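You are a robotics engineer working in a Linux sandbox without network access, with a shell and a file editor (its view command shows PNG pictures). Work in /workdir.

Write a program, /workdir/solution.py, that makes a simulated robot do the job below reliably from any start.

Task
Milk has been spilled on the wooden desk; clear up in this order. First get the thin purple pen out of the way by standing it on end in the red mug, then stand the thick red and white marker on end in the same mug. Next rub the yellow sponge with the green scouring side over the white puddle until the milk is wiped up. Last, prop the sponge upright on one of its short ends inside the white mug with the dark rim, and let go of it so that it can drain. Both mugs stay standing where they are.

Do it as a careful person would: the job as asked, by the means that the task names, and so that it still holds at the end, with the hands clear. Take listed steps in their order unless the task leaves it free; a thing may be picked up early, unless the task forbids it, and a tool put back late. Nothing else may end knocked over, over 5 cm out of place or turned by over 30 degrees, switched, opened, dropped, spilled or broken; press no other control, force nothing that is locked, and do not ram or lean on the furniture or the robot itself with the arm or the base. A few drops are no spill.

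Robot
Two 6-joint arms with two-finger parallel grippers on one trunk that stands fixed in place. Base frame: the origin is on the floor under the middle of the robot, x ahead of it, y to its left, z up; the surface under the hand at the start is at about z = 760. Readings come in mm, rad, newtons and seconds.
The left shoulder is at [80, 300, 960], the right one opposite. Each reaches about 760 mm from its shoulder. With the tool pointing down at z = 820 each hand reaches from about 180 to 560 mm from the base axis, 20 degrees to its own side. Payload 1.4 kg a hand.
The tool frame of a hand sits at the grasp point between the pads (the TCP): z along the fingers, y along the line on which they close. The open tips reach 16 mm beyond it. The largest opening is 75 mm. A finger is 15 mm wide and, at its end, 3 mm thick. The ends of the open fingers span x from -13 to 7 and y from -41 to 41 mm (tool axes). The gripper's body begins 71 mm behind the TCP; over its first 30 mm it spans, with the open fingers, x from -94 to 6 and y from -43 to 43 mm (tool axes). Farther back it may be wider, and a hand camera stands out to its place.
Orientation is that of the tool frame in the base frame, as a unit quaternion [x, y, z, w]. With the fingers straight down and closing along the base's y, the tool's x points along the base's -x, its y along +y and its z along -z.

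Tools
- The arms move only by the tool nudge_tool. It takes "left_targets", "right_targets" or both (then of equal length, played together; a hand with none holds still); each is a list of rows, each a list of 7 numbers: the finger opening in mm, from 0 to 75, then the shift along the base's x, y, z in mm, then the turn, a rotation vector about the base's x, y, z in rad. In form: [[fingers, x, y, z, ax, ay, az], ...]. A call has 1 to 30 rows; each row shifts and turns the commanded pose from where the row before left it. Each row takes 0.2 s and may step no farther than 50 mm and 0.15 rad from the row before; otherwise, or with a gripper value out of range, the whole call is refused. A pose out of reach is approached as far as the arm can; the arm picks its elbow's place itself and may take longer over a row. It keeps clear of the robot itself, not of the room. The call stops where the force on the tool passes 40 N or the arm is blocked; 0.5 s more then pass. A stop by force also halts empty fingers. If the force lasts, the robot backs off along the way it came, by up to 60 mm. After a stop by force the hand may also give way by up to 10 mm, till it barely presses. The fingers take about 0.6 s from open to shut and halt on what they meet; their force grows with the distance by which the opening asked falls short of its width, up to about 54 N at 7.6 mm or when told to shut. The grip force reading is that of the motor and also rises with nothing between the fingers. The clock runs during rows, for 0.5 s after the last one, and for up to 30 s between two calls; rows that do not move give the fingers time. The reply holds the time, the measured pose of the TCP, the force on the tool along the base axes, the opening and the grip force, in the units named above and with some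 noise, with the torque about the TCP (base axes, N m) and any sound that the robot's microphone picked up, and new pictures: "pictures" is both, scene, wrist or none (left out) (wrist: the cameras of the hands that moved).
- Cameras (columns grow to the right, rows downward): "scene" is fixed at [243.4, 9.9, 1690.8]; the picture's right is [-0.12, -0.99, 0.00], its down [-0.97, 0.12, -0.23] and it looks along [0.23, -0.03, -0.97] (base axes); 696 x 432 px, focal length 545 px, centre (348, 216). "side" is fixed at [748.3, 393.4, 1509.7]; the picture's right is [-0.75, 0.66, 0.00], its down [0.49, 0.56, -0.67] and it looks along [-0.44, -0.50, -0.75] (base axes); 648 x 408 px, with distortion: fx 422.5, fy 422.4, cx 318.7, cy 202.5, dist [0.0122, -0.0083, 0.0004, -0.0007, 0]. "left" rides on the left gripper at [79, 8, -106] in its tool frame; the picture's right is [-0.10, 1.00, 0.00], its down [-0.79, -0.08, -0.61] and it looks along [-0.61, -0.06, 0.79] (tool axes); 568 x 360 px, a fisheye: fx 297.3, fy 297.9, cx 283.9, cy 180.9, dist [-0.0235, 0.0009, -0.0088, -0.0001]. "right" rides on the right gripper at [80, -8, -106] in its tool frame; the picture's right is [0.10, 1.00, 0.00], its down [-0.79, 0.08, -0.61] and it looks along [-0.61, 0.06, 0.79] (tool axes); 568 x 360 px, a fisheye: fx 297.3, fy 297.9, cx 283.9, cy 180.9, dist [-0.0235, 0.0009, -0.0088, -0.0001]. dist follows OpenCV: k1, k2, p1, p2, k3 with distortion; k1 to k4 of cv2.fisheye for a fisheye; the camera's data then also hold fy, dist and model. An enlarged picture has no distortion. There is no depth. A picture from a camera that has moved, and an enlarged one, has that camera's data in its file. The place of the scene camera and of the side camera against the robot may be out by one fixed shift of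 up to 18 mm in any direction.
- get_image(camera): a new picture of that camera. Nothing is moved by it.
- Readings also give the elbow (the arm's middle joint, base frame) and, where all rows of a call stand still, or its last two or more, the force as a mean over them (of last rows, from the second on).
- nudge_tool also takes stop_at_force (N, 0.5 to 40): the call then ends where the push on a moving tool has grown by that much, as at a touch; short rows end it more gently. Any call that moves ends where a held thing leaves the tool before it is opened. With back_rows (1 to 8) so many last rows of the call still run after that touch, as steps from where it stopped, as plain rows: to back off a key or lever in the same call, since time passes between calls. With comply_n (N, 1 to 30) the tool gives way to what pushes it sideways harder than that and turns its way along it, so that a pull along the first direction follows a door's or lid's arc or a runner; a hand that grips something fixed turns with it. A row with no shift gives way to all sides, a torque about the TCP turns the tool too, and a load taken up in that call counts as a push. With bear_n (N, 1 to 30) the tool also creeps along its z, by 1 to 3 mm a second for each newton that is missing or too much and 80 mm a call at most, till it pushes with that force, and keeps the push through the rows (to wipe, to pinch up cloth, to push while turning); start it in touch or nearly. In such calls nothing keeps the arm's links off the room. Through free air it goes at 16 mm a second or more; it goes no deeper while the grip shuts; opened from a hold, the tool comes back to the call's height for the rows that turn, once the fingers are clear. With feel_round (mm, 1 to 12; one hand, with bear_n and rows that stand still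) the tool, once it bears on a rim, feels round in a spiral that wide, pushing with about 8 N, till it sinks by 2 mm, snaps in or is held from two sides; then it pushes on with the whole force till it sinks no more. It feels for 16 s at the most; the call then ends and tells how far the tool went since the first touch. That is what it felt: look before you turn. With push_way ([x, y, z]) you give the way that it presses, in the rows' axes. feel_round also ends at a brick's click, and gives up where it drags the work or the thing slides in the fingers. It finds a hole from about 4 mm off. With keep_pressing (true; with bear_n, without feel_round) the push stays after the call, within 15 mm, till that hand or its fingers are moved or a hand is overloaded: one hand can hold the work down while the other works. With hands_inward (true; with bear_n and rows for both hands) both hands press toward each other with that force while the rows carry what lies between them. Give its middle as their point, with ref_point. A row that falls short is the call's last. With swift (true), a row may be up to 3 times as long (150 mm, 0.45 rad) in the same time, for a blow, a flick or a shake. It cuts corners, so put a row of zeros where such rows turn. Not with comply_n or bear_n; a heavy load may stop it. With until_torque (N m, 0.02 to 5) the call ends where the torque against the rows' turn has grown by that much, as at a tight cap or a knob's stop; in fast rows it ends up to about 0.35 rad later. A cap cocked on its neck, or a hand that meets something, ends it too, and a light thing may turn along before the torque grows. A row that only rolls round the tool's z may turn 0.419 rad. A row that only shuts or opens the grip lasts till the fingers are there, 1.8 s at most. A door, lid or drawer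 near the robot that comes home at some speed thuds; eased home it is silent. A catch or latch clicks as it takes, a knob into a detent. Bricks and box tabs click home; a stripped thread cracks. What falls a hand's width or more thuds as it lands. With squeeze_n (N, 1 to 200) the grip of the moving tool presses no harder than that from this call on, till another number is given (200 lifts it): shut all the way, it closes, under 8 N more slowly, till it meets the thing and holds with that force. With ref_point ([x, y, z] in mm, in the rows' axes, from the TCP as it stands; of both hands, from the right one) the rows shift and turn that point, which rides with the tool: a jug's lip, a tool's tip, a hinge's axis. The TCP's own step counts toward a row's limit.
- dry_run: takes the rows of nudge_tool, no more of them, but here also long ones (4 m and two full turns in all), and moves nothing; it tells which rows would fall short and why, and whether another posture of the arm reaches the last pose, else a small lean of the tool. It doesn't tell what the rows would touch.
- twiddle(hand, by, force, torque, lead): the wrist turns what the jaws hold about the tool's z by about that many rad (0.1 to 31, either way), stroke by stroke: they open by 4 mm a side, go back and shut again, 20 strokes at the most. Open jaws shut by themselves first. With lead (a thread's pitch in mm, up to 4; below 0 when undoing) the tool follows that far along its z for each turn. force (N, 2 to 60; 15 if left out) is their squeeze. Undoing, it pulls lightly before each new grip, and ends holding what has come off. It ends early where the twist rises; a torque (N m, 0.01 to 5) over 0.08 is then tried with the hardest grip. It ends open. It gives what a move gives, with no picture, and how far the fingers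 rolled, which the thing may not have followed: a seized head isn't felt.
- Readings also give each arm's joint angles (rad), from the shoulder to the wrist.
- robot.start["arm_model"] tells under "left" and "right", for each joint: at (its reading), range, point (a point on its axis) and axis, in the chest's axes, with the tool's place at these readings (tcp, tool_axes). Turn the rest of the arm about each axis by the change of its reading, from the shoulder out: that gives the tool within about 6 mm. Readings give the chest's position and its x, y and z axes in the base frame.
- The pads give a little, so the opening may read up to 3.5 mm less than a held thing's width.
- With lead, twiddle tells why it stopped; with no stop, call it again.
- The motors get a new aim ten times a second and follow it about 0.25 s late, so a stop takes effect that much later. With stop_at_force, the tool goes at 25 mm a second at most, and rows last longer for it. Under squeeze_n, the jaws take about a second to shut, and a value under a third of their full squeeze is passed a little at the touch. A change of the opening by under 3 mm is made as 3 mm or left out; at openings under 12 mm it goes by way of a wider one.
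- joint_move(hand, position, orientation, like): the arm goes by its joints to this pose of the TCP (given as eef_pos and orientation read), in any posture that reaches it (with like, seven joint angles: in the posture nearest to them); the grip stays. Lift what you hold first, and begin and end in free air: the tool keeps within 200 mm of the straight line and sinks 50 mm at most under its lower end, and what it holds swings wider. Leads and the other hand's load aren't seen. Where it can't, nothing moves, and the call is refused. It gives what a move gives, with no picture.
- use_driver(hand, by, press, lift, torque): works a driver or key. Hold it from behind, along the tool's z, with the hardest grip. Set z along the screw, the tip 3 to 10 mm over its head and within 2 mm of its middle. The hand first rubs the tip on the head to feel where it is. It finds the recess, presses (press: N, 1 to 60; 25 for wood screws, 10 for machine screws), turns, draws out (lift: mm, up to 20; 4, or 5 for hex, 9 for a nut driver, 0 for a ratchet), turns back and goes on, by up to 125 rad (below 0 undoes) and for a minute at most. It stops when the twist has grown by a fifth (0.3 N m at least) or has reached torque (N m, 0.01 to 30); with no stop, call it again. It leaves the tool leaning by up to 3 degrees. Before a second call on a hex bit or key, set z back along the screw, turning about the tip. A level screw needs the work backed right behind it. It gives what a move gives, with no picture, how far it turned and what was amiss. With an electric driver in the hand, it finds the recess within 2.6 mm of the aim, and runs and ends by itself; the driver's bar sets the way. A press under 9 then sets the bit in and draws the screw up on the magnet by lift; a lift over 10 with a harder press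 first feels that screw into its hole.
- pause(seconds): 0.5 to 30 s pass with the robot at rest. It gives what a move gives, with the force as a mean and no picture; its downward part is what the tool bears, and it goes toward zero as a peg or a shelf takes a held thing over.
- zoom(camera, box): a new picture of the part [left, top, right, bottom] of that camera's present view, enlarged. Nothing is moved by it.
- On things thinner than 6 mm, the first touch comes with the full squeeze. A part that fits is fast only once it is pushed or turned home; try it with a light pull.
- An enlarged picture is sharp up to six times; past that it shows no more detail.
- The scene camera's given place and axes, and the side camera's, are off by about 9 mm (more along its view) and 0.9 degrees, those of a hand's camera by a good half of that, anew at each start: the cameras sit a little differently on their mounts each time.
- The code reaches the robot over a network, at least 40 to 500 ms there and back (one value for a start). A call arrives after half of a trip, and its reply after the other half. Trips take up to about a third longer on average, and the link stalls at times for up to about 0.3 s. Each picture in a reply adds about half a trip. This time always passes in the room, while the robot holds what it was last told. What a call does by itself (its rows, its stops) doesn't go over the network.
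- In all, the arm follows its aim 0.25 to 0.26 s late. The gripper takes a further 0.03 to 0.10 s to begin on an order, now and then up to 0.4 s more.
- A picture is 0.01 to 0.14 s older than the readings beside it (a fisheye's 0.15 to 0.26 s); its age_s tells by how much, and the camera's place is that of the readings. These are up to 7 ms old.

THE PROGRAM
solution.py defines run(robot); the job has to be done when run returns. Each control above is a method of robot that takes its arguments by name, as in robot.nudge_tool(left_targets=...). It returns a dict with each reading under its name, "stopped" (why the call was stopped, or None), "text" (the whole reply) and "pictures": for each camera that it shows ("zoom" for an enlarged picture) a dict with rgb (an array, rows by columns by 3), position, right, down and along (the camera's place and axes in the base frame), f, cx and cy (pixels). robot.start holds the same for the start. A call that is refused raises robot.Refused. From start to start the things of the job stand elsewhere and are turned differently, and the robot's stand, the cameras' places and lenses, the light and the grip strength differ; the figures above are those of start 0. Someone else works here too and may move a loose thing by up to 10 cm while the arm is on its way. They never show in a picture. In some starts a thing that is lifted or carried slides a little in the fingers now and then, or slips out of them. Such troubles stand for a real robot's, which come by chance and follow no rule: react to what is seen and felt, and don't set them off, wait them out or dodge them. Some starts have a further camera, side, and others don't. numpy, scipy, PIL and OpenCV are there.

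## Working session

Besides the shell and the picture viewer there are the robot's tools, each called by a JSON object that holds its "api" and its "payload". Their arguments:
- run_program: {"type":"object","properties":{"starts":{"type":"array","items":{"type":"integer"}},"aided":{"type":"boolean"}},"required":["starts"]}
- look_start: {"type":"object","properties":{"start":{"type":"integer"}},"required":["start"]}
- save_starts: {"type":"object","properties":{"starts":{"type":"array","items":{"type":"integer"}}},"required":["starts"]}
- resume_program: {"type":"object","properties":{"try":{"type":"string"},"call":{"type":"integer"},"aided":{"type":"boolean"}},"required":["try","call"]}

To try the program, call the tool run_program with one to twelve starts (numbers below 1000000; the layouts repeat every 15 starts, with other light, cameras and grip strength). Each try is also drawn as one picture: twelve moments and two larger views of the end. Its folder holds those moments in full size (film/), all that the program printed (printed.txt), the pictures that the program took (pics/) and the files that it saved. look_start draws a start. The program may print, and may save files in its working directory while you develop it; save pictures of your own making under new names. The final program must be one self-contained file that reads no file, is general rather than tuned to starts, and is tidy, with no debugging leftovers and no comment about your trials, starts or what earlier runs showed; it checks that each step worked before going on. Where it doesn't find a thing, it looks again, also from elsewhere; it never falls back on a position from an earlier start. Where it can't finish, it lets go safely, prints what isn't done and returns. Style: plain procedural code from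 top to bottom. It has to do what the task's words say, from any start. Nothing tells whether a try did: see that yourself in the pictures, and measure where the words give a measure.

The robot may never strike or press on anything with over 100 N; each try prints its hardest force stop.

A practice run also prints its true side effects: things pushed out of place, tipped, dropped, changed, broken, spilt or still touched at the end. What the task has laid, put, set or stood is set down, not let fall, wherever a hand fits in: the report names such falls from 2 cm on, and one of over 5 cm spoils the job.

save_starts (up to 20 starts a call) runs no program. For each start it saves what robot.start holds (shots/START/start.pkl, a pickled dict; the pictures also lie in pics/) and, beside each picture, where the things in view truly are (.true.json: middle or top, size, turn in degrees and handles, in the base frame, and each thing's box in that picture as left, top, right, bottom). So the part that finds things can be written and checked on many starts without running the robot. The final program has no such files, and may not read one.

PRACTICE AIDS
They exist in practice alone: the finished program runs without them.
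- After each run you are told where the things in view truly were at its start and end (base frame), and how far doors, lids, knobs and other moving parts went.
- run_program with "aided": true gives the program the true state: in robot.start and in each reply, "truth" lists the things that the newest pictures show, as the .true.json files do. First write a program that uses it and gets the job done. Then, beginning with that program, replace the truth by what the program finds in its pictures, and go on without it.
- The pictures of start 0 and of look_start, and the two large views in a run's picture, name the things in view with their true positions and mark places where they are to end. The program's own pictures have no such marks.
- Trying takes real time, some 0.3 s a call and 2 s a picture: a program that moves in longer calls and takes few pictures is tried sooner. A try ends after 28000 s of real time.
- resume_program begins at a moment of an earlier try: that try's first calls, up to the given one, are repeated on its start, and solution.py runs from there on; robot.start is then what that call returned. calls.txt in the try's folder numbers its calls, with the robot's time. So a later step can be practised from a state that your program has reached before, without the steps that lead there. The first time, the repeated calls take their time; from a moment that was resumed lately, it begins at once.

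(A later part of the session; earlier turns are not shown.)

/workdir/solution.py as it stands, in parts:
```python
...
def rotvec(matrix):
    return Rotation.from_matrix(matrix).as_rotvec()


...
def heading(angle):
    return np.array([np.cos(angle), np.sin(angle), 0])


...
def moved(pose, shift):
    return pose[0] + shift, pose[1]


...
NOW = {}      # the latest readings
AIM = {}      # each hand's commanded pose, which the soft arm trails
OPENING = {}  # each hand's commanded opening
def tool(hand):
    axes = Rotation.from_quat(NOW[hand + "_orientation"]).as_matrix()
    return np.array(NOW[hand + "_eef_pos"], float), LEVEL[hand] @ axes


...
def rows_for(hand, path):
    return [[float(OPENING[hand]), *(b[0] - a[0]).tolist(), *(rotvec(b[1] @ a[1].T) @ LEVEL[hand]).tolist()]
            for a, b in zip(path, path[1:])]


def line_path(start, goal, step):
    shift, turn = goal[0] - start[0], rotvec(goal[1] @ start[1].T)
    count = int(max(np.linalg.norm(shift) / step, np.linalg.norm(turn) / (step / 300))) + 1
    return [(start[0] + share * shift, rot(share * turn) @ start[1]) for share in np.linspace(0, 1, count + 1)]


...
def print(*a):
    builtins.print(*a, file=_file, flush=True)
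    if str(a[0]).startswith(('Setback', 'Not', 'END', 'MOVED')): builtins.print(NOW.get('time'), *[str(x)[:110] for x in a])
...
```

```bash
cd /workdir && cat src/g_look.py; cat tmp/t11.py; cat tmp/t_plan.py; cat tmp/p.py; cat tmp/v.py
```

```text
# ---------------------------------------------------------------- looking

CAMERA_SHIFT = {}  # each hand camera's offset from its given place
SEEN_IN_MUG = {}   # the rods that a hand's camera saw standing after they were let go: their poses from the mug

DESK_MIDDLE = np.array([510.0, 0, DESK])
DESK_SPAN = (200, 450)
FIXED_DOUBTS = (1, 0.005)


def arm_bodies():
    bodies = []
    for hand in SIDE:
        links, pose = arm_chain(hand, np.delete(NOW[hand + "_joint angles"], 2))
        bodies += [np.vstack([box(a - 45, a + 45), box(b - 45, b + 45)]) for a, b in zip(links, links[1:])]
        bodies += [placed(pose, piece + 12 * np.sign(piece - piece.mean(0))) for piece in hand_pieces(75)]
    return bodies


def fixed_picture(robot, camera, centre, span):
    """An enlarged picture, from a fixed camera, of the desk around a place."""
    view = robot.start["pictures"][camera]
    size = view["rgb"].shape[1::-1]
    reach = np.array([*span, 30])
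    pixels = project(view, box(centre - reach, centre + reach))
    low = np.clip(pixels.min(0), 0, np.subtract(size, 60))
    high = np.clip(pixels.max(0), low + 60, size)
    reply = robot.zoom(camera=camera, box=[int(value) for value in (*low, *high)])
    return prepare(reply["pictures"]["zoom"], arm_bodies())


def hand_picture(robot, hand):
    NOW.update(robot.get_image(camera=hand))
    picture, pose = NOW["pictures"][hand], tool(hand)
    picture = {**picture, **{axis: LEVEL[hand] @ picture[axis] for axis in ("right", "down", "along")}}
    picture["position"] = pose[0] + LEVEL[hand] @ (picture["position"] - pose[0]) + pose[1] @ CAMERA_SHIFT[hand]
    pieces = finger_pieces(NOW[hand + "_opening"]) + [box((-94, -43, -80), (6, 43, -64))]
    return prepare(picture, [placed(pose, piece) for piece in pieces])


def desk_views(robot):
    """Pictures of the desk, first from the fixed cameras, then from the hands; each with its doubts."""
    for camera in ("scene", "side"):
        if camera in robot.start["pictures"]:
            yield fixed_picture(robot, camera, DESK_MIDDLE + 30 * Z, DESK_SPAN), FIXED_DOUBTS
    for hand, side in SIDE.items():
        for y in (300, 80):
            travel(robot, hand, (np.array([500.0, y * side, DESK + 240]), attitude(0, -0.5)))
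            yield hand_picture(robot, hand), (8, 0.04)
        park(robot, hand)


def bodies_on_desk():
    return [body for name, pose in THINGS.items() for body in body_of(name, pose)]


def look_into_mug(robot, mug_name):
    """Takes a close look at a mug for its handle and for what stands in it."""
    picture = fixed_picture(robot, "scene", THINGS[mug_name][0], (85, 85))
    mug, quality = locate(picture, mug_name, THINGS[mug_name][0], (30, 30), FIXED_DOUBTS, THINGS[mug_name])
    THINGS[mug_name] = mug = with_handle(picture, mug_name, mug if quality > 0.4 else THINGS[mug_name])
    for name in HOME:
        if HOME[name] == mug_name and name not in THINGS:
            pose, shown = standing_sponge(picture, mug) if name == "sponge" else standing_rod(picture, name, mug)
            if shown > (0.45 if name == "sponge" else 0.8):
                STANDING[name] = pose
            elif name in SEEN_IN_MUG:
                STANDING[name] = moved(SEEN_IN_MUG[name], mug[0])


def survey(robot):
    """Parks the hands and finds everything anew; what one camera doesn't show is sought with the next."""
    for hand in SIDE:
        park(robot, hand)
    SPOTS.update({kind: points - SPOTS["origin"] for kind, points in SPOTS.items()})
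    fits, looked_into = {}, set()
    THINGS.clear()
    STANDING.clear()
    for count, (picture, doubts) in enumerate(desk_views(robot)):
        for name in HEIGHT:
            if name not in THINGS and name not in STANDING:
                fits[name] = locate(picture, name, DESK_MIDDLE + HEIGHT[name] * Z, DESK_SPAN, doubts)
                if fits[name][1] > (0.42 if name in MUGS else 0.7):
                    THINGS[name] = fits[name][0]
        if count == 0:
            SPOTS["tall"] = tall_spots(picture)
        for mug_name in set(MUGS) & set(THINGS) - looked_into:
            look_into_mug(robot, mug_name)
            looked_into.add(mug_name)
        for name in HOME:
            if name not in STANDING and fits[name][1] > (0.58 if name == "sponge" else 0.5):
                THINGS[name] = fits[name][0]
        if not len(SPOTS["puddle"]):
            puddle = puddle_in(picture, (500, 0), (220, 420), bodies_on_desk())
            if puddle is not None:
                SPOTS["puddle"] = SPOTS["milk"] = puddle
        if len(THINGS) + len(STANDING) == len(HEIGHT) and len(SPOTS["puddle"]):
            break
    for hand in SIDE:
        park(robot, hand)
    places = [np.r_[pose[0][:2], DESK] for pose in THINGS.values()]
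    SPOTS["desk"] = np.vstack([SPOTS["desk"], SPOTS["puddle"][::50], *places])
    for name in set(MUGS) & set(THINGS):
        SPOTS["tall"] = SPOTS["tall"][np.linalg.norm((SPOTS["tall"] - THINGS[name][0])[:, :2], axis=1) > 75]


def look_at_milk(robot):
    picture = fixed_picture(robot, "scene", SPOTS["puddle"].mean(0), (110, 110))
    SPOTS["milk"] = milk_left(picture, SPOTS["puddle"], bodies_on_desk())


def check_neighbours(robot, wanted, close_view=None):
    """Tells whether someone has moved one of the other things; what the arm hides is sought in a hand's picture."""
    picture, changed = fixed_picture(robot, "scene", DESK_MIDDLE + 30 * Z, DESK_SPAN), False
    for name in [name for name in THINGS if name != wanted]:
        view, before, least = picture, moved(THINGS[name], -SPOTS["origin"]), 6
        hidden = sample(view["hidden"], project(view, np.vstack(body_of(name, before))), 1.0).mean()
        if refine(view, name, before, before, [3, 3, 1, 0.01, 0.01, 0.05])[1] > 0.3:
            continue
        pose, quality = locate(view, name, before[0], (110, 110), FIXED_DOUBTS, before)
        if quality < 0.55 and close_view:
            view, before, least = close_view, THINGS[name], 32
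            pose, quality = locate(view, name, before[0], (110, 110), (8, 0.04), before)
        shift = (pose[0] - before[0]) * [1, 1, 0]
        if quality > 0.55 and (np.linalg.norm(shift) > least or hidden < 0.2):
            shift_thing(name, shift)
            THINGS[name] = THINGS[name][0], with_handle(view, name, pose)[1] if name in MUGS else levelling(pose) @ pose[1]
            changed = True
        elif name in MUGS and hidden < 0.2 and quality < 0.3:
            raise Setback(f"the {name} has been moved")
    return changed


def shift_thing(name, shift):
    THINGS[name] = moved(THINGS[name], shift)
    STANDING.update({other: moved(pose, shift) for other, pose in STANDING.items() if HOME[other] == name})


def track(picture, hand, name, span, leeway, tilt_doubt):
    """Finds a thing anew in a hand's picture. Tells whether it was "unseen", "there" or has "moved".

    The tilt that a mug or the sponge seems to have is the hand's own, and corrects its readings.
    A shift within the leeway is taken for the cameras' disagreement, and all known places follow it.
    """
    expected = THINGS[name]
    pose, quality = locate(picture, name, expected[0], (span, span), (8, tilt_doubt), expected)
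    if quality < 0.45:
        return "unseen"
    turn, point = levelling(pose), AIM[hand][0]
    if name not in RODS and tilt_doubt > 0.01 and quality > 0.6 and np.linalg.norm(rotvec(turn @ LEVEL[hand])) < 0.2:
        LEVEL[hand], AIM[hand] = turn @ LEVEL[hand], (point, turn @ AIM[hand][1])
        pose = point + turn @ (pose[0] - point), turn @ pose[1]
    shift = pose[0] - expected[0]
    there = np.linalg.norm(shift[:2]) < leeway
    for other in THINGS if there else [name]:
        shift_thing(other, shift)
    if there:
        SPOTS.update({kind: points + shift for kind, points in SPOTS.items()})
    if name not in MUGS:
        THINGS[name] = pose[0], levelling(pose) @ pose[1]
    return "there" if there else "moved"


def seat_in_fingers(picture, pose, name, hold):
    """How a held thing sits in the fingers: as before while its near end stays put, else as it fits best."""
    shape = name if name in RODS else "pinched sponge"
    points, normals, offsets, strength = edges(picture, shape, compose(pose, hold), 8)
    distance = np.linalg.norm(points - picture["position"], axis=1)
    near = (distance < distance.min(initial=200) + 15) & (np.abs(normals[:, 1]) > 0.5)
    if near.sum() > 3 and np.mean((np.abs(offsets[near]) <= 1.5) & (strength[near] > 0.15)) > 0.6:
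        return hold
    spread = [4, 1, 4, 0.02, 0.1, 0.02] if name in RODS else [4, 0.5, 4, 0.04, 0.1, 0.04]
    best = 0.0, hold
    for pitch, slide in [(0, 0), (0, -12), (0, 12)] + [(0.14 * step, 0) for step in (-5, -4, -3, -2, -1, 1, 2, 3)]:
        turn = rot(pitch * Y)
        start = compose(pose, compose((slide * hold[1][:, 0] + PINCH - turn @ PINCH, turn), hold))
        fit, quality = refine(picture, shape, start, start, spread, pose[1])
        seat = compose(invert(pose), fit)
        change = np.linalg.norm(seat[0] - hold[0]) + 30 * np.linalg.norm(rotvec(seat[1] @ hold[1].T))
        score = quality * (len(edges(picture, shape, fit, 3)[0]) + 6) * np.exp(-change / 90)
        if quality > 0.35 and score > best[0]:
            best = score, seat
    return best[1]


def look_at_load(robot, hand):
    """Checks that the hand still holds its load and sees how it sits; gives the picture with the load blanked."""
    picture, pose = hand_picture(robot, hand), tool(hand)
    name, hold = HELD[hand]
    if not holds(hand):
        raise Setback(f"the {name} is not in the fingers")
    HELD[hand] = name, seat_in_fingers(picture, pose, name, hold)
    hiding = shadow(picture, body_of(name, compose(pose, HELD[hand][1])), 3)
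    return {**picture, "hidden": np.maximum(picture["hidden"], hiding)}


def hangs_on_finger(picture, hand, left):
    """Whether the sponge has gone from the pose in which it was left, and shows right at an open fingertip."""
    pose, quality = refine(picture, "sponge", left, left, [8, 8, 8, 0.15, 0.15, 0.15])
    if quality > 0.55 and np.linalg.norm(pose[0] - left[0]) < 25:
        return False
    inside = NOW[hand + "_opening"] / 2 - 3
    points = [placed(tool(hand), [[x, side * inside, z] for x, z in ((2, 12), (-4, 6), (-10, 0))]) for side in (-1, 1)]
    return sample(picture["foam"], project(picture, points)).mean(1).max() > 0.6


from v import *
for s in (5,6,7,8,9,10,11,12,13,14,15,16):
    L,M=load_log(f'012_start{s}')
    c=[i for i,e in enumerate(L) if e['where'].startswith('stand_in_mug/look_at_load') and 'marker' in str(e['held'])]
    e=L[c[1]]; h=list(e['held'])[0]; LEVEL.update(e['level']); t=tool_of(e['now'],h); t=t[0],LEVEL[h]@t[1]
    b=balls_of('pen',e['standing']['pen']); hb=hand_balls(h,t,20)
    d=(np.linalg.norm(hb[:,None,:3]-b[:,:3],axis=2)-b[:,3]-hb[:,3:]).min()
    THINGS.clear();THINGS.update(e['things']);STANDING.clear();STANDING.update(e['standing']);SPOTS.update(e['spots'])
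    r=best_placing(h,'marker',e['held'][h][1])
    print(s,h,'hand-pen',round(d,1),'foot over floor',(placed(t,foot_of(*e['held'][h])[0])-e['things']['red mug'][0]+90*Z),'plan',round(r[0],2),round(np.degrees(r[1][0])),r[1][1].round(2).tolist(),r[1][2])
from lib import *
import time
def load(s):
    d=pickle.load(open(f'/workdir/shots/{s}/start.pkl','rb')); NOW.update(d); THINGS.clear(); STANDING.clear(); THINGS.update(truths(s))
    p=prepare(d['pictures']['scene'],arm_bodies()); off=locate(p,'sponge',THINGS['sponge'][0],(50,50),(1,.005))[0][0]-THINGS['sponge'][0]
    for n in THINGS: THINGS[n]=moved(THINGS[n],off)
    pud=puddle_in(p,(500,0),(220,420),bodies_on_desk())-off*[1,1,0]
    tall=tall_spots(p)-off*[1,1,0]; THINGS.update(truths(s))
    for n in MUGS: tall=tall[np.linalg.norm((tall-THINGS[n][0])[:,:2],axis=1)>75]
    SPOTS.update(tall=tall,puddle=pud,milk=pud,desk=np.vstack([pud[::50]]+[np.r_[q[0][:2],DESK] for q in THINGS.values()]),origin=np.zeros(3))
def f(r): return f'{r[0]:.2f} {r[1][0]} {np.degrees(r[2][:3]).round().tolist()}'
def lk(hand,n,h,p):
    a=lookout_pose(hand,n,h,p); b=pose_at_mug(n,h,p,50); s=placed(invert(a),THINGS[HOME[n]][0])-HAND_CAMERA
    return f'{np.linalg.norm(a[0]-b[0]):.0f}/{np.degrees(np.linalg.norm(rotvec(a[1]@b[1].T))):.0f}/a{np.degrees(np.arctan2(-s[0],s[2])):.0f}/s{slack(hand,a):.2f}/z{placed(a,foot_of(n,h)[0])[2]-THINGS[HOME[n]][0][2]:.0f}'
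def g(hand,n,h):
    d,p=best_placing(hand,n,h)
    return p,f'side {d:.2f} {np.degrees(p[0]):.0f} sl {np.hypot(*p[1][:2]):.2f} {p[2][:2]} rel {release_height(hand,n,h,p)+HEIGHT[HOME[n]]-5:.0f} look {lk(hand,n,h,p)}'
if __name__=='__main__':
  for s in range(15):
    load(s); out=[]; t=time.time()
    for n in ('pen','marker'):
        r=best_grip(n,True); h=hold_for(n,THINGS[n],r[2]); p,txt=g(r[1],n,h); out.append(f'{n} {f(r)} {txt}')
        P=compose(pose_at_mug(n,h,p,-88),h); foot=P[0]-65*p[1]; a=unit(THINGS['red mug'][0]+31*unit(p[1]*[1,1,0]+1e-9)-foot)
        STANDING[n]=(foot+65*a,np.c_[a,X,Y]); del THINGS[n]
    r=best_grip('sponge',False); h=hold_for('sponge',THINGS['sponge'],r[2]); st=best_stroke(r[1],'sponge',h); out.append(f'\n      wipe {f(r)} stroke {st[0]:.2f} {np.degrees(st[1]):.0f}')
    del THINGS['sponge']; AIM[r[1]]=resting_pose('sponge',h,SPOTS['milk'].mean(0),st[1]); rest=compose(best_rest(r[1],'sponge',h),h); THINGS['sponge']=rest
    r=best_grip('sponge',True); out.append(f'rest {rest[0][:2]} {f(r)} '+g(r[1],'sponge',hold_for('sponge',THINGS['sponge'],r[2]))[1])
    print(s,' | '.join(out),round(time.time()-t,1),flush=True)
import sys,re,glob
# p.py RUN from to [t]
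L=open((glob.glob(f'/workdir/runs/{sys.argv[1]}*/log.txt')+glob.glob(f'/workdir/runs/{sys.argv[1]}*/printed.txt'))[0]).read().split('\n'); a,b=int(sys.argv[2]),int(sys.argv[3]); n=0; last={}
for l in L:
    m=re.match(r'(\d+) t=',l)
    if m: n=int(m[1])
    if 'truth' in l:
        T={k:(c,t) for k,c,t in eval(l.split('truth')[1])}; ch={k:v for k,v in T.items() if last.get(k)!=v}; last.update(T)
        if ch and a<=n<=b: print('     TRUE',' '.join(f'{k} {[int(x) for x in v[0]]} {v[1] or ""}' for k,v in ch.items()))
        continue
    if a<=n<=b:
        if 'locate' in l and re.search(r'q=0\.[0-3]',l) and len(sys.argv)<5: continue
        l=re.sub(r'F \[(.*?), (.*?), (.*?)\]',r'Fz \3',l); l=re.sub(r' +',' ',l); l=l.replace('survey/survey','survey').replace('stand_in_mug/come_to_mug','come').replace('steer/glide','steer'); l=re.sub(r' x \[.*?\]$','',l) if 'locate' in l else l
        if 'locate' in l and len(sys.argv)<5: q=re.search(r'\[\d+\]',l)[0]+re.search(r' q=\S+',l)[0]; continue
        if 'track' in l: l=l.replace('track',q if len(sys.argv)<5 else '')
        l=re.sub(r'\] \[[-\d. ]*\] Fz','] Fz',l).replace('[ ','[').replace('; the commanded pose is now the measured one','')
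        print(l[:190])
# v.py RUN cols H [idx] [crop]
from lib import *
def load_log(run): return pickle.load(open(glob.glob(f'/workdir/runs/{run}*/log.pkl')[0],'rb'))
def pic_of(e): return prepare({**e['picture'],'rgb':cv2.imdecode(e['picture']['rgb'],1)},e['hiding'])
if __name__=='__main__':
    L,M=load_log(sys.argv[1]); cols,H=int(sys.argv[2]),int(sys.argv[3])
    idx=eval('list(np.r_['+sys.argv[4]+'])') if len(sys.argv)>4 and sys.argv[4] else range(len(L)); ims=[]
    plain=len(sys.argv)>5 and 'p' in sys.argv[5]; crop=len(sys.argv)>5 and 'c' in sys.argv[5]
    for i in idx:
        if i>=len(L): continue
        e=L[i]; p=pic_of(e); k=2 if H>330 or crop else 1
        im=draw(p,[] if plain else [(n,pose) for kind,n,pose,q in e['fits'] if q>.3],k)
        if not plain:
            pts=([handle_points(e['handle'])] if 'handle' in e else [])+([e['milk'][::6]] if 'milk' in e else [])+([tall_spots(p)] if e['where'].endswith('desk_views/fixed_picture') else [])
            for P in pts:
                for q in (project(p,P) if len(P) else []): cv2.circle(im,tuple((q*k).astype(int).tolist()),k,(255,0,255),-1)
        if crop and p.get('model'): im=im[40:560,308:828]
        s=H/im.shape[0]; im=cv2.resize(im,None,fx=s,fy=s,interpolation=cv2.INTER_AREA)[:H,:int(H*(1 if crop else 1.62))]
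        ims.append(label(im,f"{i} {e['where'].split('/')[-3:][0]} "+' '.join(f'{q:.2f}' for *_,q in e['fits'])))
    sheet(ims,cols)
```

```bash
cd /workdir && for s in 5 6 7 8 9 10 11 12 13 14 15 16; do f=$(ls runs/012_start${s}/log.txt runs/012_start${s}_*/log.txt 2>/dev/null | head -1); echo "== $s: $(grep -c 'held thing left' $f) stops; $(grep 'PLAN sponge middle' $f | cut -c1-70 | tr '\n' ';')"; done; ls runs/012_start6*; grep -n "wipe" runs/012_start6*/log.txt | cut -c1-230 | head -30
```

```text
== 5: 8 stops; PLAN sponge middle 0.03 right [ 1.8 28.6  0. ] (43.0, 8) cpu 0.2;
== 6: 16 stops; PLAN sponge middle 0.03 right [352.2  28.6   0. ] (43.0, 8) cpu 0.1;PLAN sponge middle 0.01 right [15.  28.6  0. ] (43.0, 8) cpu 0.2;
== 7: 2 stops; PLAN sponge middle 0.02 right [-0.9 28.6  0. ] (43.0, 8) cpu 0.2;
== 8: 2 stops; PLAN sponge middle 0.09 right [113.   14.3 -11.5] (40.0, 8) cpu 0.2;
== 9: 7 stops; PLAN sponge middle 0.11 right [-0.1 40.1 -5.7] (45.4, 8) cpu 0.2;
== 10: 0 stops; PLAN sponge middle 0.27 right [77.8 14.3 -5.7] (40.0, 8) cpu 0.2;
== 11: 2 stops; PLAN sponge middle 0.02 right [-1.1 40.1  0. ] (45.4, 8) cpu 0.1;
== 12: 5 stops; PLAN sponge middle 0.05 right [-0.4 28.6  0. ] (43.0, 8) cpu 0.2;
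== 13: 0 stops; PLAN sponge middle 0.04 right [ 0.4 40.1  0. ] (45.4, 8) cpu 0.1;
== 14: 9 stops; PLAN sponge middle 0.28 right [103.1  14.3  -5.7] (40.0, 8) cpu 0.2;PLAN sponge middle 0.15 right [100.2  28.6  -5.7] (43.0, 8) cpu 0.2;
== 15: 1 stops; PLAN sponge middle 0.16 right [-2.  40.1  0. ] (45.4, 8) cpu 0.1;
== 16: 30 stops; PLAN sponge middle 0.45 right [ 85.9  14.3 -11.5] (40.0, 8) cpu 0.2;PLAN sponge middle 0.06 right [99.2 28.6  0. ] (43.0, 8) cpu 0.2;
calls.txt
film
film.png
log.pkl
log.txt
pics
printed.txt
solution.py
357:138 t=182.9 r wipe/travel n=7 [ 413.5 -119.8  876. ] lag [ 2.5 -0.4  5.3] [ 0.4 -0.7 -0.4] F [0.2, 0.0, 2.0] o 42.0 7.2  
362:141 t=185.8 r wipe/steer/glide n=6 [ 411.2 -118.6  793. ] lag [2.7 0.2 4.5] [ 0.4 -0.1 -0. ] F [-0.4, -1.1, 1.6] o 42.0 7.5  
364:142 t=186.9 r wipe/touch_down/glide n=2 [ 410.7 -118.5  787.3] lag [2.2 0.3 4.8] [ 0.4 -0.1 -0. ] F [-0.1, 0.0, 1.6] o 42.0 7.2  
366:143 t=188.0 r wipe/touch_down/glide n=2 [ 411.4 -117.8  782.9] lag [2.9 1.  6.4] [ 0.4 -0.3 -0. ] F [-0.2, -1.3, 2.2] o 42.0 7.6  
368:144 t=189.2 r wipe/touch_down/glide n=2 [ 412.  -117.4  779.9] lag [3.5 1.4 9.4] [ 0.6 -0.6 -0. ] F [-0.7, -0.4, 5.1] o 42.0 8.0  
370:145 t=190.3 r wipe/touch_down/glide n=2 [ 412.8 -117.3  777.9] lag [ 4.3  1.5 13.4] [ 0.6 -0.8  0. ] F [-1.7, -1.7, 7.8] o 42.0 8.5  
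372:146 t=197.1 r wipe n=30 [ 401.9 -126.4  776.6] lag [19.7 21.7 14.1] [ 4.1 -4.3  1.1] F [2.3, 5.0, 1.6] o 42.0 7.3  
374:147 t=203.9 r wipe n=30 [ 395.3 -120.1  776.3] lag [28.1 -1.  13.8] [-1.3 -6.1 -1.4] F [4.7, 0.8, 2.4] o 42.0 7.2  
376:148 t=206.4 r wipe n=9 [ 402.4 -124.   775.6] lag [-8.8 -4.9 13.1] [-0.8  2.5  0.4] F [-5.1, -4.2, 14.4] o 41.8 6.6  
378:149 t=208.2 r wipe/rise/glide n=5 [ 407.9 -121.2  852.9] lag [-3.3 -2.1 -7.1] [-0.3  1.1  0.3] F [0.4, -0.3, -1.7] o 42.0 7.8  
457:182 t=250.0 r wipe/travel n=7 [397.1 -90.1 874.7] lag [0.9 0.7 3.9] [-0.  -0.3 -0.4] F [-2.4, 0.1, 0.6] o 42.2 7.4  
462:185 t=252.7 r wipe/steer/glide n=5 [398.2 -89.3 795.5] lag [2.3 1.9 4. ] [ 0.1 -0.6 -0.5] F [0.8, 0.6, 2.4] o 42.2 6.8  
464:186 t=253.8 r wipe/touch_down/glide n=2 [397.5 -90.3 789.2] lag [1.6 0.9 3.7] [-0.1 -0.6 -0.4] F [0.1, 0.3, 1.8] o 42.2 8.2  
466:187 t=255.0 r wipe/touch_down/glide n=2 [397.9 -89.7 783.4] lag [2.  1.5 3.9] [-0.1 -0.6 -0.4] F [0.9, 0.3, 0.9] o 42.2 7.8  
468:188 t=256.1 r wipe/touch_down/glide n=2 [398.6 -89.6 780.7] lag [2.7 1.6 7.2] [ 0.1 -0.6 -0.4] F [-0.6, 0.1, 3.7] o 42.2 8.5  
470:189 t=257.3 r wipe/touch_down/glide n=2 [399.2 -89.2 777.9] lag [ 3.3  2.  10.4] [ 0.2 -0.9 -0.4] F [-0.4, -0.1, 6.7] o 42.2 8.1  
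472:190 t=262.1 r wipe n=30 [ 401.3 -105.1  780.5] lag [33.3 14.4 15. ] [1.7 5.5 0.9] F [0.1, 0.6, 1.2] o 42.2 8.2 stopped in row 19 (right hand): the held thing left the tool; the commanded pose is now the measured one 
474:191 t=263.8 r wipe n=30 [ 404.  -103.6  780.3] lag [23.3 26.3 14.8] [-2.2  6.9 -0.9] F [-1.3, -0.8, 2.7] o 42.2 8.1 stopped in row 4 (right hand): the held thing left the tool; the commanded pose is now the measured one 
476:192 t=265.8 r wipe n=30 [411.6 -95.  780.5] lag [-1.8 35.1 15. ] [-9.  -0.7 -2.3] F [0.2, -0.3, 1.5] o 42.2 7.6 stopped in row 5 (right hand): the held thing left the tool; the commanded pose is now the measured one 
478:193 t=267.7 r wipe n=30 [405.6 -55.1 779.4] lag [-34.6  35.4  13.9] [ 2.4 -7.6 -1.6] F [-0.2, -0.6, 0.6] o 42.2 7.4 stopped in row 5 (right hand): the held thing left the tool; the commanded pose is now the measured one 
480:194 t=270.0 r wipe n=30 [ 385.5 -100.6  779.3] lag [-28.1 -50.3  13.8] [ 6.2 -0.7  2.5] F [1.7, 1.7, 0.6] o 42.2 7.7 stopped in row 7 (right hand): the held thing left the tool; the commanded pose is now the measured one 
482:195 t=271.9 r wipe n=30 [ 395.6 -113.1  780.2] lag [ 42.6 -22.6  14.7] [1.8 4.8 1.3] F [-1.3, -0.3, 1.7] o 42.2 7.9 stopped in row 4 (right hand): the held thing left the tool; the commanded pose is now the measured one 
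484:196 t=273.6 r wipe n=30 [ 395.4 -112.1  781. ] lag [21.7  1.7 15.5] [-0.   8.3  0. ] F [-1.0, -0.5, 2.0] o 42.2 7.4 stopped in row 3 (right hand): the held thing left the tool; the commanded pose is now the measured one 
486:197 t=275.3 r wipe n=30 [ 398.9 -109.7  780.5] lag [12.4  6.2 15. ] [-3.   8.6 -1. ] F [-1.2, -0.3, 2.0] o 42.2 7.7 stopped in row 3 (right hand): the held thing left the tool; the commanded pose is now the measured one 
488:198 t=277.0 r wipe n=30 [ 404.9 -104.4  779.8] lag [ 7.9  8.1 14.3] [-5.9  6.4 -2.2] F [-1.7, -1.2, 3.3] o 42.2 7.9 stopped in row 4 (right hand): the held thing left the tool; the commanded pose is now the measured one 
490:199 t=278.8 r wipe n=30 [417.3 -87.3 780. ] lag [12.5 10.9 14.5] [-7.9 -2.8 -2.6] F [1.4, -0.6, 0.4] o 42.2 7.5 stopped in row 4 (right hand): the held thing left the tool; the commanded pose is now the measured one 
492:200 t=281.9 r wipe n=30 [386.2 -97.8 780.5] lag [-10.8  -7.3  15. ] [8.1 0.3 2.5] F [-1.1, -0.6, 0.7] o 42.2 7.4 stopped in row 10 (right hand): the held thing left the tool; the commanded pose is now the measured one 
494:201 t=284.1 r wipe n=23 [ 396.8 -112.2  781. ] lag [ -0.2 -21.7  15.5] [1.4 7.1 0.8] F [-0.1, 0.2, 1.1] o 42.2 7.5 stopped in row 5 (right hand): the held thing left the tool; the commanded pose is now the measured one 
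496:202 t=285.8 r wipe n=20 [ 399.4 -110.2  780.6] lag [  2.4 -19.7  15.1] [-3.   8.7 -1. ] F [-1.2, -0.9, 1.8] o 42.2 8.1 stopped in row 3 (right hand): the held thing left the tool; the commanded pose is now the measured one 
```

```bash
cd /workdir && sed -n '139,150p' runs/012_start6/calls.txt | cut -c1-160; ls runs | tail -30; grep -n "wipe" runs/012_start13/log.txt | cut -c1-260 | head -12; cat tmp/build.sh
```

```text
139 183.1 s get_image
140 183.6 s zoom
141 185.8 s nudge_tool
142 186.9 s nudge_tool
143 188.0 s nudge_tool
144 189.2 s nudge_tool
145 190.3 s nudge_tool
146 197.1 s nudge_tool
147 203.9 s nudge_tool
148 206.4 s nudge_tool
149 208.2 s nudge_tool
150 208.4 s get_image
002_start0
003_start0
004_start0
004_start3
005_start0
005_start1
006_start0
007_start0
008_start0
009_start0
010_start0
011_start2
011_start3
011_start4
011_start9
012_start10
012_start11
012_start12
012_start13
012_start14
012_start15
012_start16
012_start5
012_start6
012_start7
012_start8
012_start9
245:94 t=107.3 r wipe/travel n=10 [457.1 -67.4 878.2] lag [-0.5  2.5  2.1] [ 0.1 -0.1 -0.2] F [0.7, 2.5, 0.0] o 42.8 7.1  
250:97 t=109.5 r wipe/steer/glide n=5 [459.3 -68.4 802.6] lag [1.3 4.1 4.9] [-0.  -0.3 -0.3] F [0.3, 1.6, 2.5] o 42.8 7.2  
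252:98 t=110.5 r wipe/touch_down/glide n=2 [458.4 -68.7 795.4] lag [0.4 3.8 3.7] [-0.1 -0.1 -0.3] F [0.4, 0.5, 1.1] o 42.8 7.4  
254:99 t=111.5 r wipe/touch_down/glide n=2 [459.3 -68.8 790.5] lag [1.3 3.7 4.8] [-0.1 -0.2 -0.3] F [0.2, 0.5, 1.0] o 42.8 7.2  
256:100 t=112.7 r wipe/touch_down/glide n=2 [460.8 -68.2 787.6] lag [2.8 4.3 7.9] [ 0.3 -0.5 -0.2] F [-1.6, 0.4, 3.4] o 42.8 8.0  
258:101 t=113.7 r wipe/touch_down/glide n=2 [461.6 -67.4 785.8] lag [ 3.6  5.1 12.1] [ 0.4 -1.  -0.2] F [-1.9, -0.8, 4.7] o 42.8 7.3  
260:102 t=120.4 r wipe n=30 [437.7 -81.  785.6] lag [ 9.2 18.  13.9] [ 3.3 -2.5  1.5] F [-2.2, 3.5, 1.9] o 42.8 7.1  
262:103 t=122.0 r wipe n=30 [471.7 -92.  786. ] lag [ 58.2 -22.   14.3] [2.5 0.3 1.3] F [1.1, 0.4, 1.2] o 42.8 7.4 stopped in row 5 (right hand): the force on the tool passed its limit at 40 N (the readings are from after the stop); the commanded pose is now t
cd /workdir; if [ "$1" = final ]; then cat src/[a-y]_*.py > solution.py; else cat src/[a-z]_*.py > solution.py; fi; python -m py_compile solution.py && wc -l solution.py
```

```bash
cd /workdir && cat > tmp/x_wipe.py <<'EOF'

def run(robot):
    np.set_printoptions(precision=1, suppress=True, linewidth=200)
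    hand = 'right'
    NOW.update(robot.start); AIM[hand] = moved(tool(hand), -np.array([1.3, 4.1, 4.9])); OPENING[hand] = 42
    base = AIM[hand]
    def go(p, n=1):
        r = robot.nudge_tool(right_targets=rows_for(hand, line_path(AIM[hand], p, 25)))
        NOW.update(r); AIM[hand] = p
        t = tool(hand)
        print('aim', p[0] - base[0], 'at', t[0] - base[0], np.degrees(rotvec(t[1] @ p[1].T)), 'F', r['right_contact_force'], r['right_grip_force'], r['stopped'] or '')
        if r['stopped']: AIM[hand] = t
    def pic(k):
        cv2.imwrite(f'h{k}.png', robot.get_image(camera=hand)['pictures'][hand]['rgb'][..., ::-1])
    pic(0)
    for k, depth in enumerate((13, 17, 21)):
        print('depth', depth)
        go(moved(base, -depth * Z))
        for a in np.arange(0, 2.01 * np.pi, np.pi / 2):
            go(moved(base, -depth * Z + 30 * heading(a)))
        pic(2 * k + 1)
        go(moved(base, -depth * Z))
        go(moved(base, 60 * Z))
        pic(2 * k + 2)
EOF
cat src/[a-g]_*.py tmp/x_wipe.py > solution.py
```

```text
(no output)
```

{"api": "resume_program", "payload": {"try": "012_start13", "call": 97, "aided": true}}

```text
start 13: the program ran to its end; ended at 137 s after 31 calls; force stops 0; side effects: sponge is still touched; picture: runs/013_start13/film.png
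truly, at the start (base frame, mm): pen middle [540.0, -2.0, 765.0], turned -2.0 degrees; mug middle [561.0, 81.0, 807.0], turned 157.0 degrees; marker pen middle [489.0, 246.0, 769.0], turned 92.0 degrees; sponge middle [590.0, -60.0, 776.0]; enamel mug middle [567.0, -226.0, 800.0], turned -155.0 degrees; dust cloth middle [537.0, -396.0, 761.0], its own corners [[433.0, -496.0, 761.0], [631.0, -500.0, 762.0], [635.0, -302.0, 762.0], [441.0, -297.0, 762.0]], 100% lying open; step six button middle [613.0, 316.0, 800.0], slid to -0.0 (shut 0.0, open 3.0); step seven button middle [613.0, 280.0, 800.0], slid to -0.0 (shut 0.0, open 3.0); step five button middle [613.0, 352.0, 800.0], slid to -0.0 (shut 0.0, open 3.0); step eight button middle [613.0, 244.0, 800.0], slid to -0.0 (shut 0.0, open 3.0); step four button middle [613.0, 388.0, 800.0], slid to -0.0 (shut 0.0, open 3.0); step three button middle [613.0, 424.0, 800.0], slid to -0.0 (shut 0.0, open 3.0); step two button middle [613.0, 460.0, 800.0], slid to -0.0 (shut 0.0, open 3.0); tap tempo button middle [669.0, 370.0, 808.0], slid to -0.0 (shut 0.0, open 3.0); step one button middle [613.0, 496.0, 800.0], slid to -0.0 (shut 0.0, open 3.0); pattern clear button middle [669.0, 420.0, 808.0], slid to -0.0 (shut 0.0, open 3.0)
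truly, at the end (base frame, mm): pen middle [558.0, 70.0, 829.0], turned 8.0 degrees; mug middle [561.0, 81.0, 807.0], turned 157.0 degrees; marker pen middle [568.0, 82.0, 830.0], turned 176.0 degrees; sponge middle [459.0, -83.0, 834.0]; enamel mug middle [567.0, -226.0, 800.0], turned -155.0 degrees; cassette record button middle [715.0, -99.0, 824.0], slid to -0.0 (shut 0.0, open 3.0); cassette stop button middle [715.0, -61.0, 824.0], slid to -0.0 (shut 0.0, open 3.0); cassette copy button middle [715.0, -137.0, 824.0], slid to -0.0 (shut 0.0, open 3.0); cassette play button middle [715.0, -23.0, 824.0], slid to -0.0 (shut 0.0, open 3.0); cassette rewind button middle [715.0, 15.0, 824.0], slid to -0.0 (shut 0.0, open 3.0); dust cloth middle [537.0, -396.0, 761.0], its own corners [[433.0, -496.0, 761.0], [631.0, -500.0, 762.0], [635.0, -302.0, 762.0], [441.0, -297.0, 762.0]], 100% lying open; cassette deck middle [795.0, -80.0, 793.0], turned -90.0 degrees; step five button middle [613.0, 352.0, 800.0], slid to -0.0 (shut 0.0, open 3.0); step six button middle [613.0, 316.0, 800.0], slid to -0.0 (shut 0.0, open 3.0); step four button middle [613.0, 388.0, 800.0], slid to -0.0 (shut 0.0, open 3.0); step seven button middle [613.0, 280.0, 800.0], slid to -0.0 (shut 0.0, open 3.0)
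truly, parts that move: step six button slides from 0 (shut) to 3 (open) mm: -0 at the start, -0 to -0 on the way, -0 at the end; step seven button slides from 0 (shut) to 3 (open) mm: -0 at the start, -0 to -0 on the way, -0 at the end; step five button slides from 0 (shut) to 3 (open) mm: -0 at the start, -0 to -0 on the way, -0 at the end; step eight button slides from 0 (shut) to 3 (open) mm: -0 at the start, -0 to -0 on the way, -0 at the end; step four button slides from 0 (shut) to 3 (open) mm: -0 at the start, -0 to -0 on the way, -0 at the end; step three button slides from 0 (shut) to 3 (open) mm: -0 at the start, -0 to -0 on the way, -0 at the end; step two button slides from 0 (shut) to 3 (open) mm: -0 at the start, -0 to -0 on the way, -0 at the end; tap tempo button slides from 0 (shut) to 3 (open) mm: -0 at the start, -0 to -0 on the way, -0 at the end
depth 13
aim [  0.   0. -13.] at [ 0.7  3.6 -8.1] [ 0.1 -0.1 -0.1] F [-0.1, 1.1, 3.0] 7.0 
aim [ 30.   0. -13.] at [28.5  3.9 -8.9] [0.3 0.2 0.3] F [-5.2, -2.1, 1.8] 7.0 
aim [  0.  30. -13.] at [10.  28.9 -9.2] [-0.2 -1.3 -0.4] F [4.8, 1.9, -0.9] 7.2 
aim [-30.   0. -13.] at [-24.5   7.   -8.8] [ 0.7 -1.   0.2] F [3.7, 3.7, -1.7] 7.3 
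aim [  0. -30. -13.] at [ -1.5 -27.7  -9. ] [ 0.4 -0.1  0.4] F [-4.7, -0.9, 0.8] 6.9 
aim [ 30.  -0. -13.] at [30.5 -2.1 -8.9] [ 0.2 -0.1  0.4] F [-5.0, -3.3, 2.5] 7.5 
aim [  0.   0. -13.] at [ 9.3 -0.9 -8.6] [ 0.4 -1.1  0.3] F [6.9, 2.8, -2.8] 7.4 
aim [ 0.  0. 60.] at [-0.8 -3.9 51.3] [-0.7  1.1  0.3] F [0.6, -1.1, -3.1] 7.1 
depth 17
aim [  0.   0. -17.] at [ 4.4  0.2 -9.7] [ 0.3 -0.4  0.3] F [0.1, -0.1, 4.5] 7.5 
aim [ 30.   0. -17.] at [ 27.4   3.7 -10.7] [0.5 0.2 0.5] F [-7.8, -1.7, 4.1] 7.7 
aim [  0.  30. -17.] at [ 13.4  26.5 -10.2] [-0.  -2.1 -0.7] F [7.0, 1.1, -0.7] 7.7 
aim [-30.   0. -17.] at [-20.1   8.   -9.6] [ 1.1 -2.   0.3] F [4.0, 4.4, -1.9] 7.4 
aim [  0. -30. -17.] at [ -0.5 -25.2 -10.1] [ 1.1 -0.4  0.7] F [-4.9, -1.7, 2.5] 7.5 
aim [ 30.  -0. -17.] at [ 30.8  -4.1 -10.5] [ 0.2 -0.1  0.3] F [-6.6, -3.7, 3.3] 7.8 
aim [  0.   0. -17.] at [14.2  0.9 -9.8] [ 0.5 -2.2 -0.1] F [7.8, 1.1, -2.1] 7.7 
aim [ 0.  0. 60.] at [-2.4 -5.1 51.4] [-1.   1.1  0.2] F [1.2, 0.5, -2.8] 7.1 
depth 21
aim [  0.   0. -21.] at [  6.8   1.  -10.5] [ 0.2 -0.8  0.3] F [-1.1, -1.6, 5.0] 7.7 
aim [ 30.   0. -21.] at [ 30.6   5.6 -12.5] [ 0.9 -0.1  0.8] F [-7.2, -2.4, 4.3] 8.1 
aim [  0.  30. -21.] at [ 18.1  27.2 -11.2] [ 0.  -2.6 -1. ] F [6.3, -0.5, 0.2] 7.8 
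aim [-30.   0. -21.] at [-14.9  10.1 -10.1] [ 1.6 -3.   0.2] F [4.7, 3.6, -0.5] 7.2 
aim [  0. -30. -21.] at [  1.8 -18.7 -11.1] [ 1.9 -1.1  1.2] F [-4.1, 0.2, 3.0] 7.2 
aim [ 30.  -0. -21.] at [ 31.5   0.6 -12.7] [ 0.6 -0.3  0.5] F [-5.3, -3.2, 5.1] 7.8 
aim [  0.   0. -21.] at [ 16.    3.2 -10.5] [ 0.9 -2.8 -0. ] F [5.6, 1.8, -0.4] 7.3 
aim [ 0.  0. 60.] at [-3.8 -5.2 49.8] [-1.   1.   0.2] F [0.3, -0.8, -2.7] 7.6
```

```bash
cd /workdir && python -c "
import cv2,numpy as np
ims=[cv2.imread(f'runs/013_start13/h{k}.png')[60:360,100:500] for k in range(7)]
ims.append(ims[0]*0)
cv2.imwrite('tmp/m.png',np.vstack([np.hstack(ims[:4]),np.hstack(ims[4:])]))"
```

```text
(no output)
```

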